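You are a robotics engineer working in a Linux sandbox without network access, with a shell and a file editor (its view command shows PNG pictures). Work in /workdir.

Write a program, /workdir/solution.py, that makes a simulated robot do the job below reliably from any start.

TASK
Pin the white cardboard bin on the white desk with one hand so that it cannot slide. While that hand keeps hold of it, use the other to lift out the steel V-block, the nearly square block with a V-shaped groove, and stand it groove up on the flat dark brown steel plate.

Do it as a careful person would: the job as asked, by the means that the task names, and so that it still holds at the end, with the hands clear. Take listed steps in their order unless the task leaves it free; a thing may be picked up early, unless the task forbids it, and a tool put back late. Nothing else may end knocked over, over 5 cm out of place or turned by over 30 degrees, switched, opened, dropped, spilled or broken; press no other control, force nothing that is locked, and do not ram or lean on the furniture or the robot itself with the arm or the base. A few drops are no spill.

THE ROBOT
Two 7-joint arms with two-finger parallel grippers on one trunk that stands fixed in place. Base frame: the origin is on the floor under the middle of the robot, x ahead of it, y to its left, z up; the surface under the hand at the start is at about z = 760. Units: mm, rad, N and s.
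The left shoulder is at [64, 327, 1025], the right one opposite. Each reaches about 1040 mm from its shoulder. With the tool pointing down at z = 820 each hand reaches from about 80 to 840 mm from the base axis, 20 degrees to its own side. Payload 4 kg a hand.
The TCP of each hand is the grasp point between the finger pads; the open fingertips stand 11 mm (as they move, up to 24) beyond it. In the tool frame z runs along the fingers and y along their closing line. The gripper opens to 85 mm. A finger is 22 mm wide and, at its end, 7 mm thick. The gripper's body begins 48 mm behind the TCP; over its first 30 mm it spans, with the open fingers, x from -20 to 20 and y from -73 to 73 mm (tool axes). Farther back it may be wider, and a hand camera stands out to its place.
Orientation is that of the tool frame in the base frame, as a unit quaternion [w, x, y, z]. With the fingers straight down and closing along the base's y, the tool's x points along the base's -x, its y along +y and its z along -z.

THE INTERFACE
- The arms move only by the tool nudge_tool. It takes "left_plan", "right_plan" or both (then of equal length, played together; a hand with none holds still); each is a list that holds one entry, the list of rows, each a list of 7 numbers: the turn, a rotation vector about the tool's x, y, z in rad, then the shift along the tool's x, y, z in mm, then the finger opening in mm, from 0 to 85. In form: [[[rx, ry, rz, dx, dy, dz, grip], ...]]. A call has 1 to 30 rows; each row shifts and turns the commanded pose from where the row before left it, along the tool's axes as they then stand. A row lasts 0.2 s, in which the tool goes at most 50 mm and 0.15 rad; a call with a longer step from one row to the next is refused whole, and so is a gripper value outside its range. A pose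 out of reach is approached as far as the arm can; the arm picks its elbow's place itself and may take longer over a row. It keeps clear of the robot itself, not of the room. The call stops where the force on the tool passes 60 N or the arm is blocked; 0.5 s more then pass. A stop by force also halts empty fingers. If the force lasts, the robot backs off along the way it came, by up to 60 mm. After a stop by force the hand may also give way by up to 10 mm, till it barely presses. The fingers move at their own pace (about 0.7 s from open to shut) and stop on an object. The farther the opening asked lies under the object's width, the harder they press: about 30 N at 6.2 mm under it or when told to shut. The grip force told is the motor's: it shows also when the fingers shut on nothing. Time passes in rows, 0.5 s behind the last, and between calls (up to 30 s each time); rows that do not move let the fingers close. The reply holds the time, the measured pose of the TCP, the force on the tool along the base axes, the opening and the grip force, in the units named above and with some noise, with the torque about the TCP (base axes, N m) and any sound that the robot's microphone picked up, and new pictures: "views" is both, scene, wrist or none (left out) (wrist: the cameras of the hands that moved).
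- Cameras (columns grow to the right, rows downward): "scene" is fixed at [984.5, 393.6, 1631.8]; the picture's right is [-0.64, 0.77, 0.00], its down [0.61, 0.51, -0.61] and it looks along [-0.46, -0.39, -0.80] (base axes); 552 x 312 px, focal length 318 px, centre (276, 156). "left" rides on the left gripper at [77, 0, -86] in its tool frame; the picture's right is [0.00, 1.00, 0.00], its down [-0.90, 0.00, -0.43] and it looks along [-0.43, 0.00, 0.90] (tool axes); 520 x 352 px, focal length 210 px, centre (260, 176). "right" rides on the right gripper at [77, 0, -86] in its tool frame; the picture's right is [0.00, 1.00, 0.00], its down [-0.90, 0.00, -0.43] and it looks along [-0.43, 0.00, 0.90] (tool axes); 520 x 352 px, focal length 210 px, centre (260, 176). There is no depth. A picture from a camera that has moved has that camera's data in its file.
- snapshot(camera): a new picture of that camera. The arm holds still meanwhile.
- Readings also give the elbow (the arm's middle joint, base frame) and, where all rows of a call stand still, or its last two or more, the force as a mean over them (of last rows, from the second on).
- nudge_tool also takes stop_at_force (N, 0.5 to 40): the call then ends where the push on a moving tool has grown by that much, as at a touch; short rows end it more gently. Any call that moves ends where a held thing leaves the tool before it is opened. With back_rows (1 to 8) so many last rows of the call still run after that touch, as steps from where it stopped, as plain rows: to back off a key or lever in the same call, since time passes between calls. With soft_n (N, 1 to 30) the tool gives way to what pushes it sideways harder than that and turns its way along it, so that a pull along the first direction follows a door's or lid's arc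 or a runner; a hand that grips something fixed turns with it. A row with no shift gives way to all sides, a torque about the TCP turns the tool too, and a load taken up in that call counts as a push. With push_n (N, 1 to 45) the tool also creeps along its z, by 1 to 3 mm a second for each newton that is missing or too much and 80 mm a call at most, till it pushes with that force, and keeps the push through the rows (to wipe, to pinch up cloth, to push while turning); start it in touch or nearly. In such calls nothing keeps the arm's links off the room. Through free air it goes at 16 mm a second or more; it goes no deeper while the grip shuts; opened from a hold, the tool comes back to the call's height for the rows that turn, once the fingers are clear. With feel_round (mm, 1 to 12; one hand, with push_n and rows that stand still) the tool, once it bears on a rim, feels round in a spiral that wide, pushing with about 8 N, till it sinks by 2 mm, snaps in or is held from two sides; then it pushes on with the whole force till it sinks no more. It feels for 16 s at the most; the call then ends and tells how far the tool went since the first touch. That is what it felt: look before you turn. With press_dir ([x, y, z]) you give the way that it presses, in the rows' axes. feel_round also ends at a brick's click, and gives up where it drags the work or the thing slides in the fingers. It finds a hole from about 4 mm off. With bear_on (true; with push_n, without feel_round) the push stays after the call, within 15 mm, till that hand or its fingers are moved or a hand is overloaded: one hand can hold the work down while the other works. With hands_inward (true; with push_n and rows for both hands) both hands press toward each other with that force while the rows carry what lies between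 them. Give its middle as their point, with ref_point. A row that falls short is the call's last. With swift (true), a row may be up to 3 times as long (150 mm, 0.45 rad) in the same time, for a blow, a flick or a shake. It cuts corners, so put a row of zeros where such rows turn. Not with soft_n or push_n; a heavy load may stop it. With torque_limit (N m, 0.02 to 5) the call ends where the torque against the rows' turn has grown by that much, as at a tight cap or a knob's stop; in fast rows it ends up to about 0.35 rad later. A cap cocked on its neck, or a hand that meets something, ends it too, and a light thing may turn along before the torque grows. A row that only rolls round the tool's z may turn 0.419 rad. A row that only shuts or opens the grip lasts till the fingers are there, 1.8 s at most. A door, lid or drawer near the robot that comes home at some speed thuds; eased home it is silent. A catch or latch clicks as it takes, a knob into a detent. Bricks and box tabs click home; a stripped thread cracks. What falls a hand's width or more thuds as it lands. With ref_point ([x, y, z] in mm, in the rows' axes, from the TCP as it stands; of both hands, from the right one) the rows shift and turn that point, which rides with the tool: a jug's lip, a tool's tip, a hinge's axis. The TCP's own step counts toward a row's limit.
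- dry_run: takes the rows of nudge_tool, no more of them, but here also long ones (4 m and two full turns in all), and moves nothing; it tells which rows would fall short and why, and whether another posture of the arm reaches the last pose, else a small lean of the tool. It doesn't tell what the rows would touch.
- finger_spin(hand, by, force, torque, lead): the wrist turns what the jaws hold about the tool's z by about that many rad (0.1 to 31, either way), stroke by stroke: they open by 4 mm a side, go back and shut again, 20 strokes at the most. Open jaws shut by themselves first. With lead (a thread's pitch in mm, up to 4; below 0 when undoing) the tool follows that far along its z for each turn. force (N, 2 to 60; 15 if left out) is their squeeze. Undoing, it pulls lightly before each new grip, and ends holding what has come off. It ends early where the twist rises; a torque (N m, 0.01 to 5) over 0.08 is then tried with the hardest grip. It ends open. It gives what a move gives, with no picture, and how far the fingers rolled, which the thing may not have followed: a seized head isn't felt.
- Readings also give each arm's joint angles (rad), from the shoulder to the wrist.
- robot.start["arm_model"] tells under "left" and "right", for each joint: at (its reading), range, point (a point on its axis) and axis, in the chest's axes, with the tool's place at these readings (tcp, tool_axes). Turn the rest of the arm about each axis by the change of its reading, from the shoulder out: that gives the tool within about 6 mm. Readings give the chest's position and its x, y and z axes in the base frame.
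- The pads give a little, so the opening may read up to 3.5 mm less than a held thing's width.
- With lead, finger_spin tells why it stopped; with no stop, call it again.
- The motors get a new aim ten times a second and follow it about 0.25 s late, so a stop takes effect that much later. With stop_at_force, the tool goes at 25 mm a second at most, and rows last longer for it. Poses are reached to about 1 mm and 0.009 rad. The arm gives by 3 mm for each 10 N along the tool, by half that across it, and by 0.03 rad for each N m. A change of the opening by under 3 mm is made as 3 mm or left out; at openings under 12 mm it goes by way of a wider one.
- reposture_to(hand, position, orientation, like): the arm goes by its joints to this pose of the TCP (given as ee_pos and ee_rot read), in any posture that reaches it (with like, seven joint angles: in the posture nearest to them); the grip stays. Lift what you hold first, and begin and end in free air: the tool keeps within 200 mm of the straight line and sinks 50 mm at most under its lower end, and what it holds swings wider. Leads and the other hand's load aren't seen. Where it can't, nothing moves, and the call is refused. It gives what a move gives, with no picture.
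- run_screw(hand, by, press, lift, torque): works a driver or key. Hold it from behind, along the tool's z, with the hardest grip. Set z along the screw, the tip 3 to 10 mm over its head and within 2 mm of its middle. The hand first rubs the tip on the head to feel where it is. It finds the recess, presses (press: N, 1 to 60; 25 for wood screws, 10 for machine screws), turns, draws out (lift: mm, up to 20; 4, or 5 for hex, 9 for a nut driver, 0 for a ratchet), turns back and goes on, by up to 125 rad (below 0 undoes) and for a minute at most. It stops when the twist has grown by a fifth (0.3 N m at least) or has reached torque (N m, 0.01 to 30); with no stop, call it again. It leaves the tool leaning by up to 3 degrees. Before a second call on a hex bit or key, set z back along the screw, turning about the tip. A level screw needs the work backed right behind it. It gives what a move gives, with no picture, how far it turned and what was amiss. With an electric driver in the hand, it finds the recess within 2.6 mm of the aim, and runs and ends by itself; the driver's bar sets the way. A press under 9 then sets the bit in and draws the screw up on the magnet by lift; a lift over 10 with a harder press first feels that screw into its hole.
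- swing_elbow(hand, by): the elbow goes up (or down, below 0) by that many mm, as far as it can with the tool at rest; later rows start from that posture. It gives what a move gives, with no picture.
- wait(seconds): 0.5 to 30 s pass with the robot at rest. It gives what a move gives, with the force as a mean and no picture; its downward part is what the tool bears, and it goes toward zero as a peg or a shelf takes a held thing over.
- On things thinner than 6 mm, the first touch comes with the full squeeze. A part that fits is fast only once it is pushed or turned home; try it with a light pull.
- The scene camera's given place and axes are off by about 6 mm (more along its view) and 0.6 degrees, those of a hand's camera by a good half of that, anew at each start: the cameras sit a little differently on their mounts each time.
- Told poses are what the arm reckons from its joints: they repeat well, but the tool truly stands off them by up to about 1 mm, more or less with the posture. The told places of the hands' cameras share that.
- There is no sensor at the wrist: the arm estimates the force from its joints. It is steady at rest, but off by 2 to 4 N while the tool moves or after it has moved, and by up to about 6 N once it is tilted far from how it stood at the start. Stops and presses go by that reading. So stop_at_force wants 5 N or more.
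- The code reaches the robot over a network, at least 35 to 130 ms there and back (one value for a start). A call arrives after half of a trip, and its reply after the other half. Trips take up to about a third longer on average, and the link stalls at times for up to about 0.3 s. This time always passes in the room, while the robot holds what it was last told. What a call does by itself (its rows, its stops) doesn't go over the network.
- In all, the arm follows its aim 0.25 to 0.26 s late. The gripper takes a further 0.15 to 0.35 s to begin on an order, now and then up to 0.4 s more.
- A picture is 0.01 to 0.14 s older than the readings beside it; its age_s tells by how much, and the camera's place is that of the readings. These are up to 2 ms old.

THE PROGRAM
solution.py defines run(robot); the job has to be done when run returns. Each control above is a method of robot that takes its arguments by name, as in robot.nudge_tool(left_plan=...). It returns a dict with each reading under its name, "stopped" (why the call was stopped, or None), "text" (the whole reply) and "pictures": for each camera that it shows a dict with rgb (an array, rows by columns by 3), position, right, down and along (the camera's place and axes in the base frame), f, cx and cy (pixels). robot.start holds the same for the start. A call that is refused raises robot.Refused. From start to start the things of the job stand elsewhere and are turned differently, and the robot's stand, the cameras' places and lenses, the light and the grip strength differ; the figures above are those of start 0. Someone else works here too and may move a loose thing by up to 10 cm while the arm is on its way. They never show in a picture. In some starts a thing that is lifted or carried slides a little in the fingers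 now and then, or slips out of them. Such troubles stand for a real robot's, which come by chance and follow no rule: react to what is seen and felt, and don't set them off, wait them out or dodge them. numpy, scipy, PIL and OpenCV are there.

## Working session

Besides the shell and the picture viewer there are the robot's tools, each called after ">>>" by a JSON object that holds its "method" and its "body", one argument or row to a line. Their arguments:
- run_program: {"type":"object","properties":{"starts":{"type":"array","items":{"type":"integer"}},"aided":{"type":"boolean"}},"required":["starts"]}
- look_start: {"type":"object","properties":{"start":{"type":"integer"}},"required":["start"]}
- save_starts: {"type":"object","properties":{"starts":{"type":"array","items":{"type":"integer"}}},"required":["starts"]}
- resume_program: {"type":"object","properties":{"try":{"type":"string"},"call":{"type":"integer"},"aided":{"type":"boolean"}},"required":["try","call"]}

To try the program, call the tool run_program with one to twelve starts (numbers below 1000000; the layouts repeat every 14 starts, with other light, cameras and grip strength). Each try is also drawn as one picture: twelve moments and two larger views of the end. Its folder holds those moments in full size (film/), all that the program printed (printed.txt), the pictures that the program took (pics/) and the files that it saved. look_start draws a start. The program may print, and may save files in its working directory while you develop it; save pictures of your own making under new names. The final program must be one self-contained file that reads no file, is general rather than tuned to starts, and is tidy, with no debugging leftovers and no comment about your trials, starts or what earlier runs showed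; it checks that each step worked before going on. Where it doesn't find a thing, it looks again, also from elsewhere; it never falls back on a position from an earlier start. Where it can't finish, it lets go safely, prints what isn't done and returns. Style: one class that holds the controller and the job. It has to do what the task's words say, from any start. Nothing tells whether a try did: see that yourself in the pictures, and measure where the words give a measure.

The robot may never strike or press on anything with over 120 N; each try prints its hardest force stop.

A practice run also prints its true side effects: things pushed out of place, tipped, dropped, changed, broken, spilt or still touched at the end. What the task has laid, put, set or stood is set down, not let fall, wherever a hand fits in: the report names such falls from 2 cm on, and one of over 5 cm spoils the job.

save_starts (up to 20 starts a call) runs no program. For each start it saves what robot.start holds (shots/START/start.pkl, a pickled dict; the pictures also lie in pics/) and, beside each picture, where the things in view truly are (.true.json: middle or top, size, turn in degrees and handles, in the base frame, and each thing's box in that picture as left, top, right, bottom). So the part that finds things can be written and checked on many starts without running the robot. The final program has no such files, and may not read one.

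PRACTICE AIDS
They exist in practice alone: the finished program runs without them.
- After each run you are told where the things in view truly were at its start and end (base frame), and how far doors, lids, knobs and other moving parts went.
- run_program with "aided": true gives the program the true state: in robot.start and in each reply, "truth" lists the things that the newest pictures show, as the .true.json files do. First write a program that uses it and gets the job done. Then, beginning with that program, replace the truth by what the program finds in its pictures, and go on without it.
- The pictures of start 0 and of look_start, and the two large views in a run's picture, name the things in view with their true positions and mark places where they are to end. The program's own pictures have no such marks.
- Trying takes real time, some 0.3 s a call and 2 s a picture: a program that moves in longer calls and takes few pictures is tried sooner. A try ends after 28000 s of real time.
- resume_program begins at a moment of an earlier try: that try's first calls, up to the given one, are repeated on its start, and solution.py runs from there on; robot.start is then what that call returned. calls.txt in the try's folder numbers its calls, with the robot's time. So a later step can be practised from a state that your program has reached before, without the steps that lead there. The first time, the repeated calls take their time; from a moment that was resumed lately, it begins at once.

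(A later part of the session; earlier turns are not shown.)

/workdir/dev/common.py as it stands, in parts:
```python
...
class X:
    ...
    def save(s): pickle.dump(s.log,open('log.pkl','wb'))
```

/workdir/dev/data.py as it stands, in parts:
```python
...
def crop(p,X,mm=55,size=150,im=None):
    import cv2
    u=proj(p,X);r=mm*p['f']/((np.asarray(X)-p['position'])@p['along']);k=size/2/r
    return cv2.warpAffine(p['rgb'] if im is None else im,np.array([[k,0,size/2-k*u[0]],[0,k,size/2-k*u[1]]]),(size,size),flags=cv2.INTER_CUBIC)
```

>>> {"method": "run_program", "body": {
  "starts": [70000,70001,70002,70003,70004,70005,70006,70007,70008,70009,70010,70011]
}}

```text
start 70000: the program ran to its end; ended at 158 s after 53 calls; force stops 0; side effects: none; picture: runs/026_start70000/film.png
truly, at the start (base frame, mm): lot bin middle [771.0, 147.0, 805.0], turned 95.0 degrees; vee block middle [829.0, 206.0, 781.0], turned 29.0 degrees; steel plate middle [413.0, -201.0, 763.0], turned 107.0 degrees; shop towel middle [466.0, -416.0, 764.0], its own corners [[347.0, -334.0, 761.0], [346.0, -341.0, 762.0], [353.0, -340.0, 764.0], [358.0, -336.0, 765.0]], 27% lying open; strap clamp middle [682.0, 205.0, 771.0], turned -158.0 degrees
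truly, at the end (base frame, mm): lot bin middle [772.0, 148.0, 805.0], turned 95.0 degrees; vee block middle [413.0, -202.0, 784.0], turned -75.0 degrees; steel plate middle [413.0, -201.0, 763.0], turned 107.0 degrees; shop towel middle [466.0, -416.0, 764.0], its own corners [[347.0, -334.0, 761.0], [346.0, -341.0, 762.0], [353.0, -340.0, 764.0], [358.0, -336.0, 765.0]], 27% lying open; strap clamp middle [683.0, 206.0, 771.0], turned -158.0 degrees; chuck jaw middle [712.0, 65.0, 781.0], turned -9.0 degrees
The V-block stands groove up on the plate.

start 70001: the program ran to its end; ended at 194 s after 65 calls; force stops 0; side effects: none; picture: runs/026_start70001/film.png
truly, at the start (base frame, mm): lot bin middle [698.0, 69.0, 805.0], turned -13.0 degrees; vee block middle [737.0, -4.0, 781.0], turned -80.0 degrees; steel plate middle [723.0, -259.0, 763.0], turned -6.0 degrees; chuck jaw middle [639.0, 151.0, 781.0], turned -117.0 degrees; chuck jaw middle [604.0, 1.0, 781.0], turned 52.0 degrees
truly, at the end (base frame, mm): lot bin middle [699.0, 68.0, 805.0], turned -13.0 degrees; vee block middle [726.0, -259.0, 784.0], turned -90.0 degrees; steel plate middle [723.0, -259.0, 763.0], turned -6.0 degrees; chuck jaw middle [640.0, 151.0, 781.0], turned -118.0 degrees; shop towel middle [766.0, -465.0, 764.0], its own corners [[647.0, -384.0, 761.0], [646.0, -391.0, 762.0], [653.0, -390.0, 764.0], [658.0, -386.0, 765.0]], 27% lying open; strap clamp middle [783.0, 134.0, 771.0], turned 93.0 degrees
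The V-block has slipped out of the fingers and has to be picked up again.
The V-block stands groove up on the plate.

start 70002: the program ran to its end; ended at 206 s after 65 calls; force stops 0; side effects: none; picture: runs/026_start70002/film.png
truly, at the start (base frame, mm): lot bin middle [751.0, 289.0, 805.0], turned 51.0 degrees; vee block middle [834.0, 292.0, 781.0], turned -15.0 degrees; steel plate middle [843.0, -150.0, 763.0], turned -148.0 degrees; chuck jaw middle [651.0, 271.0, 781.0], turned -53.0 degrees
truly, at the end (base frame, mm): lot bin middle [751.0, 289.0, 805.0], turned 51.0 degrees; vee block middle [791.0, -157.0, 784.0], turned -45.0 degrees; steel plate middle [843.0, -150.0, 763.0], turned -148.0 degrees; strap clamp middle [728.0, 393.0, 771.0], turned 158.0 degrees; chuck jaw middle [651.0, 272.0, 781.0], turned -53.0 degrees; shop towel middle [766.0, -365.0, 764.0], its own corners [[647.0, -284.0, 761.0], [646.0, -291.0, 762.0], [653.0, -290.0, 764.0], [658.0, -286.0, 765.0]], 27% lying open
The V-block stands groove up on the plate.

start 70003: the program ran to its end; ended at 281 s after 86 calls; force stops 0; side effects: none; picture: runs/026_start70003/film.png
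truly, at the start (base frame, mm): lot bin middle [794.0, 258.0, 805.0], turned -142.0 degrees; vee block middle [713.0, 273.0, 781.0], turned 152.0 degrees; steel plate middle [772.0, -282.0, 763.0], turned 50.0 degrees; strap clamp middle [738.0, 345.0, 771.0], turned -44.0 degrees; strap clamp middle [794.0, 151.0, 771.0], turned -35.0 degrees; shop towel middle [516.0, -366.0, 764.0], its own corners [[397.0, -284.0, 761.0], [396.0, -291.0, 762.0], [403.0, -290.0, 764.0], [408.0, -286.0, 765.0]], 27% lying open; chuck jaw middle [799.0, 374.0, 781.0], turned -77.0 degrees
truly, at the end (base frame, mm): lot bin middle [795.0, 258.0, 805.0], turned -142.0 degrees; vee block middle [727.0, -309.0, 784.0], turned 135.0 degrees; steel plate middle [772.0, -282.0, 763.0], turned 50.0 degrees; shop towel middle [516.0, -366.0, 764.0], its own corners [[397.0, -284.0, 761.0], [396.0, -291.0, 762.0], [403.0, -290.0, 764.0], [408.0, -286.0, 765.0]], 27% lying open; strap clamp middle [739.0, 344.0, 771.0], turned -44.0 degrees; chuck jaw middle [800.0, 373.0, 781.0], turned -76.0 degrees; strap clamp middle [795.0, 151.0, 771.0], turned -35.0 degrees
The V-block has slipped out of the fingers and has to be picked up again.
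The V-block stands groove up on the plate.

start 70004: the program ran to its end; ended at 148 s after 51 calls; force stops 0; side effects: none; picture: runs/026_start70004/film.png
truly, at the start (base frame, mm): lot bin middle [681.0, 333.0, 805.0], turned 105.0 degrees; vee block middle [728.0, 401.0, 781.0], turned 38.0 degrees; steel plate middle [603.0, -70.0, 763.0], turned 25.0 degrees; strap clamp middle [583.0, 375.0, 771.0], turned -149.0 degrees; chuck jaw middle [636.0, 242.0, 781.0], turned 1.0 degrees
truly, at the end (base frame, mm): lot bin middle [681.0, 334.0, 805.0], turned 105.0 degrees; vee block middle [605.0, -70.0, 784.0], turned 15.0 degrees; steel plate middle [603.0, -70.0, 763.0], turned 25.0 degrees; strap clamp middle [584.0, 377.0, 771.0], turned -149.0 degrees; shop towel middle [716.0, -366.0, 764.0], its own corners [[597.0, -284.0, 761.0], [596.0, -291.0, 762.0], [603.0, -290.0, 764.0], [608.0, -286.0, 765.0]], 27% lying open; chuck jaw middle [636.0, 243.0, 781.0], turned 1.0 degrees; strap clamp middle [783.0, 351.0, 771.0], turned -158.0 degrees
The V-block stands groove up on the plate.

start 70005: the program ran to its end; ended at 164 s after 52 calls; force stops 0; side effects: none; picture: runs/026_start70005/film.png
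truly, at the start (base frame, mm): lot bin middle [684.0, 247.0, 805.0], turned -69.0 degrees; vee block middle [645.0, 174.0, 781.0], turned -135.0 degrees; steel plate middle [791.0, -195.0, 763.0], turned 126.0 degrees; chuck jaw middle [575.0, 286.0, 781.0], turned -4.0 degrees; strap clamp middle [585.0, 219.0, 771.0], turned 28.0 degrees
truly, at the end (base frame, mm): lot bin middle [684.0, 248.0, 805.0], turned -69.0 degrees; vee block middle [747.0, -171.0, 784.0], turned -45.0 degrees; steel plate middle [791.0, -195.0, 763.0], turned 126.0 degrees; chuck jaw middle [575.0, 287.0, 781.0], turned -4.0 degrees; strap clamp middle [585.0, 220.0, 771.0], turned 28.0 degrees; chuck jaw middle [719.0, 344.0, 781.0], turned -173.0 degrees; shop towel middle [716.0, -416.0, 764.0], its own corners [[597.0, -334.0, 761.0], [596.0, -341.0, 762.0], [603.0, -340.0, 764.0], [608.0, -336.0, 765.0]], 27% lying open; strap clamp middle [786.0, 217.0, 771.0], turned 38.0 degrees
The V-block stands groove up on the plate.

start 70006: the program ran to its end; ended at 199 s after 69 calls; force stops 0; side effects: none; picture: runs/026_start70006/film.png
truly, at the start (base frame, mm): lot bin middle [835.0, 110.0, 805.0], turned 101.0 degrees; vee block middle [886.0, 175.0, 781.0], turned 35.0 degrees; steel plate middle [787.0, -164.0, 763.0], turned 85.0 degrees
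truly, at the end (base frame, mm): lot bin middle [836.0, 109.0, 805.0], turned 101.0 degrees; vee block middle [788.0, -164.0, 784.0], turned -45.0 degrees; steel plate middle [787.0, -164.0, 763.0], turned 85.0 degrees; shop towel middle [766.0, -416.0, 764.0], its own corners [[647.0, -334.0, 761.0], [646.0, -341.0, 762.0], [653.0, -340.0, 764.0], [658.0, -336.0, 765.0]], 27% lying open; strap clamp middle [741.0, 158.0, 771.0], turned -152.0 degrees
The V-block stands groove up on the plate.

start 70007: the program ran to its end; ended at 194 s after 66 calls; force stops 0; side effects: none; picture: runs/026_start70007/film.png
truly, at the start (base frame, mm): lot bin middle [879.0, 71.0, 805.0], turned -46.0 degrees; vee block middle [871.0, -12.0, 781.0], turned -113.0 degrees; steel plate middle [789.0, -287.0, 763.0], turned 5.0 degrees
truly, at the end (base frame, mm): lot bin middle [879.0, 72.0, 805.0], turned -46.0 degrees; vee block middle [739.0, -270.0, 784.0], turned -120.0 degrees; steel plate middle [789.0, -287.0, 763.0], turned 5.0 degrees; shop towel middle [766.0, -466.0, 764.0], its own corners [[647.0, -384.0, 761.0], [646.0, -391.0, 762.0], [653.0, -390.0, 764.0], [658.0, -386.0, 765.0]], 27% lying open
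The V-block stands groove up on the plate.

start 70008: the program ran to its end; ended at 185 s after 64 calls; force stops 0; side effects: none; picture: runs/026_start70008/film.png
truly, at the start (base frame, mm): lot bin middle [788.0, 234.0, 805.0], turned -10.0 degrees; vee block middle [831.0, 163.0, 781.0], turned -76.0 degrees; steel plate middle [684.0, -125.0, 763.0], turned 131.0 degrees; chuck jaw middle [724.0, 313.0, 781.0], turned -114.0 degrees; chuck jaw middle [698.0, 161.0, 781.0], turned 55.0 degrees; strap clamp middle [761.0, 134.0, 771.0], turned 87.0 degrees
truly, at the end (base frame, mm): lot bin middle [790.0, 233.0, 805.0], turned -10.0 degrees; vee block middle [686.0, -125.0, 784.0], turned -90.0 degrees; steel plate middle [684.0, -125.0, 763.0], turned 131.0 degrees; chuck jaw middle [726.0, 313.0, 781.0], turned -114.0 degrees; chuck jaw middle [700.0, 161.0, 781.0], turned 55.0 degrees; shop towel middle [766.0, -366.0, 764.0], its own corners [[647.0, -284.0, 761.0], [646.0, -291.0, 762.0], [653.0, -290.0, 764.0], [658.0, -286.0, 765.0]], 27% lying open; strap clamp middle [762.0, 134.0, 771.0], turned 87.0 degrees; strap clamp middle [870.0, 304.0, 771.0], turned 96.0 degrees
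The V-block stands groove up on the plate.

start 70009: the program ran to its end; ended at 270 s after 90 calls; force stops 0; side effects: none; picture: runs/026_start70009/film.png
truly, at the start (base frame, mm): lot bin middle [907.0, 170.0, 805.0], turned 99.0 degrees; vee block middle [960.0, 233.0, 781.0], turned 33.0 degrees; steel plate middle [689.0, -91.0, 763.0], turned -166.0 degrees
truly, at the end (base frame, mm): lot bin middle [907.0, 169.0, 805.0], turned 99.0 degrees; vee block middle [688.0, -89.0, 784.0], turned -15.0 degrees; steel plate middle [689.0, -91.0, 763.0], turned -166.0 degrees; shop towel middle [766.0, -416.0, 764.0], its own corners [[647.0, -334.0, 761.0], [646.0, -341.0, 762.0], [653.0, -340.0, 764.0], [658.0, -336.0, 765.0]], 27% lying open; strap clamp middle [814.0, 221.0, 771.0], turned -154.0 degrees
The V-block has slipped out of the fingers and has to be picked up again.
The V-block has slipped out of the fingers and has to be picked up again.
The V-block stands groove up on the plate.

start 70010: the program ran to its end; ended at 156 s after 52 calls; force stops 0; side effects: none; picture: runs/026_start70010/film.png
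truly, at the start (base frame, mm): lot bin middle [746.0, 174.0, 805.0], turned -10.0 degrees; vee block middle [788.0, 102.0, 781.0], turned -77.0 degrees; steel plate middle [856.0, -160.0, 763.0], turned 98.0 degrees; chuck jaw middle [656.0, 101.0, 781.0], turned 55.0 degrees; chuck jaw middle [683.0, 253.0, 781.0], turned -115.0 degrees
truly, at the end (base frame, mm): lot bin middle [747.0, 175.0, 805.0], turned -11.0 degrees; vee block middle [857.0, -158.0, 784.0], turned -105.0 degrees; steel plate middle [856.0, -160.0, 763.0], turned 98.0 degrees; chuck jaw middle [684.0, 254.0, 781.0], turned -115.0 degrees; chuck jaw middle [656.0, 103.0, 781.0], turned 55.0 degrees; shop towel middle [816.0, -366.0, 764.0], its own corners [[697.0, -284.0, 761.0], [696.0, -291.0, 762.0], [703.0, -290.0, 764.0], [708.0, -286.0, 765.0]], 27% lying open; strap clamp middle [827.0, 245.0, 771.0], turned 96.0 degrees; strap clamp middle [718.0, 75.0, 771.0], turned 87.0 degrees
The V-block stands groove up on the plate.

start 70011: the program ran to its end; ended at 182 s after 56 calls; force stops 0; side effects: none; picture: runs/026_start70011/film.png
truly, at the start (base frame, mm): lot bin middle [594.0, 183.0, 805.0], turned 152.0 degrees; vee block middle [575.0, 264.0, 781.0], turned 86.0 degrees; steel plate middle [765.0, -227.0, 763.0], turned 165.0 degrees; strap clamp middle [497.0, 140.0, 771.0], turned -101.0 degrees; strap clamp middle [651.0, 269.0, 771.0], turned -110.0 degrees; chuck jaw middle [631.0, 88.0, 781.0], turned 48.0 degrees; chuck jaw middle [702.0, 225.0, 781.0], turned -143.0 degrees; shop towel middle [466.0, -416.0, 764.0], its own corners [[347.0, -334.0, 761.0], [346.0, -341.0, 762.0], [353.0, -340.0, 764.0], [358.0, -336.0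, 765.0]], 27% lying open
truly, at the end (base frame, mm): lot bin middle [595.0, 184.0, 805.0], turned 152.0 degrees; vee block middle [764.0, -229.0, 784.0], turned -45.0 degrees; steel plate middle [765.0, -227.0, 763.0], turned 165.0 degrees; strap clamp middle [652.0, 270.0, 771.0], turned -111.0 degrees; shop towel middle [466.0, -416.0, 764.0], its own corners [[347.0, -334.0, 761.0], [346.0, -341.0, 762.0], [353.0, -340.0, 764.0], [358.0, -336.0, 765.0]], 27% lying open; chuck jaw middle [703.0, 226.0, 781.0], turned -143.0 degrees; strap clamp middle [498.0, 141.0, 771.0], turned -101.0 degrees; chuck jaw middle [632.0, 89.0, 781.0], turned 48.0 degrees
The V-block stands groove up on the plate.
```

```bash
cd /workdir && cmp solution.py dev/solution_final_v2.py && echo unchanged && cat > dev/ends.py <<'E'
import sys,glob,json,numpy as np
from PIL import Image,ImageDraw
run=sys.argv[1]
tiles=[]
for d in sorted(glob.glob(f'runs/{run}_start*')):
    ps=sorted(p for p in glob.glob(d+'/pics/*.png') if 'scene' not in p)
    im=Image.open(ps[-1]).convert('RGB').crop((120,50,400,260)).resize((320,240),Image.LANCZOS)
    im=Image.fromarray((255*(np.asarray(im)/255)**0.6).astype(np.uint8))
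    ImageDraw.Draw(im).text((4,4),d.split('_')[-1],fill=(255,0,0))
    tiles.append(im)
m=Image.new('RGB',(1280,240*((len(tiles)+3)//4)))
for i,t in enumerate(tiles): m.paste(t,(320*(i%4),240*(i//4)))
m.save(f'/tmp/ends_{run}.png')
E
python dev/ends.py 026
```

```text
unchanged
```

View /tmp/ends_026.png

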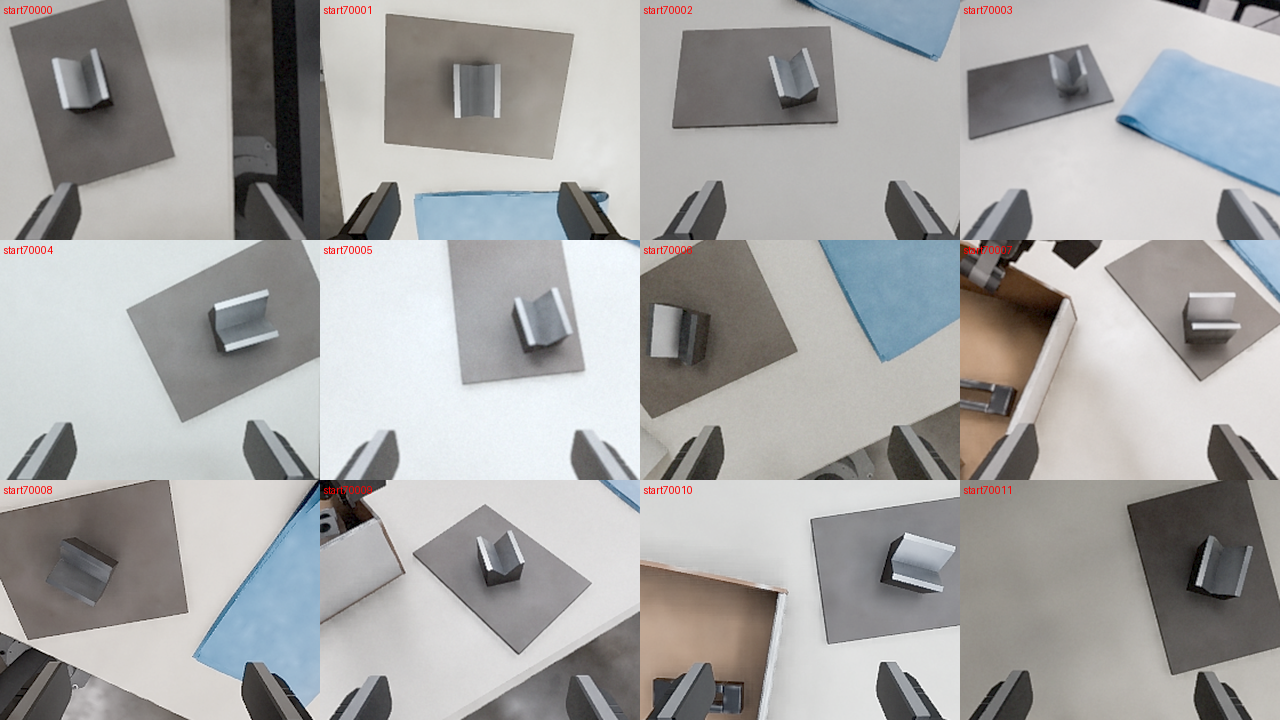

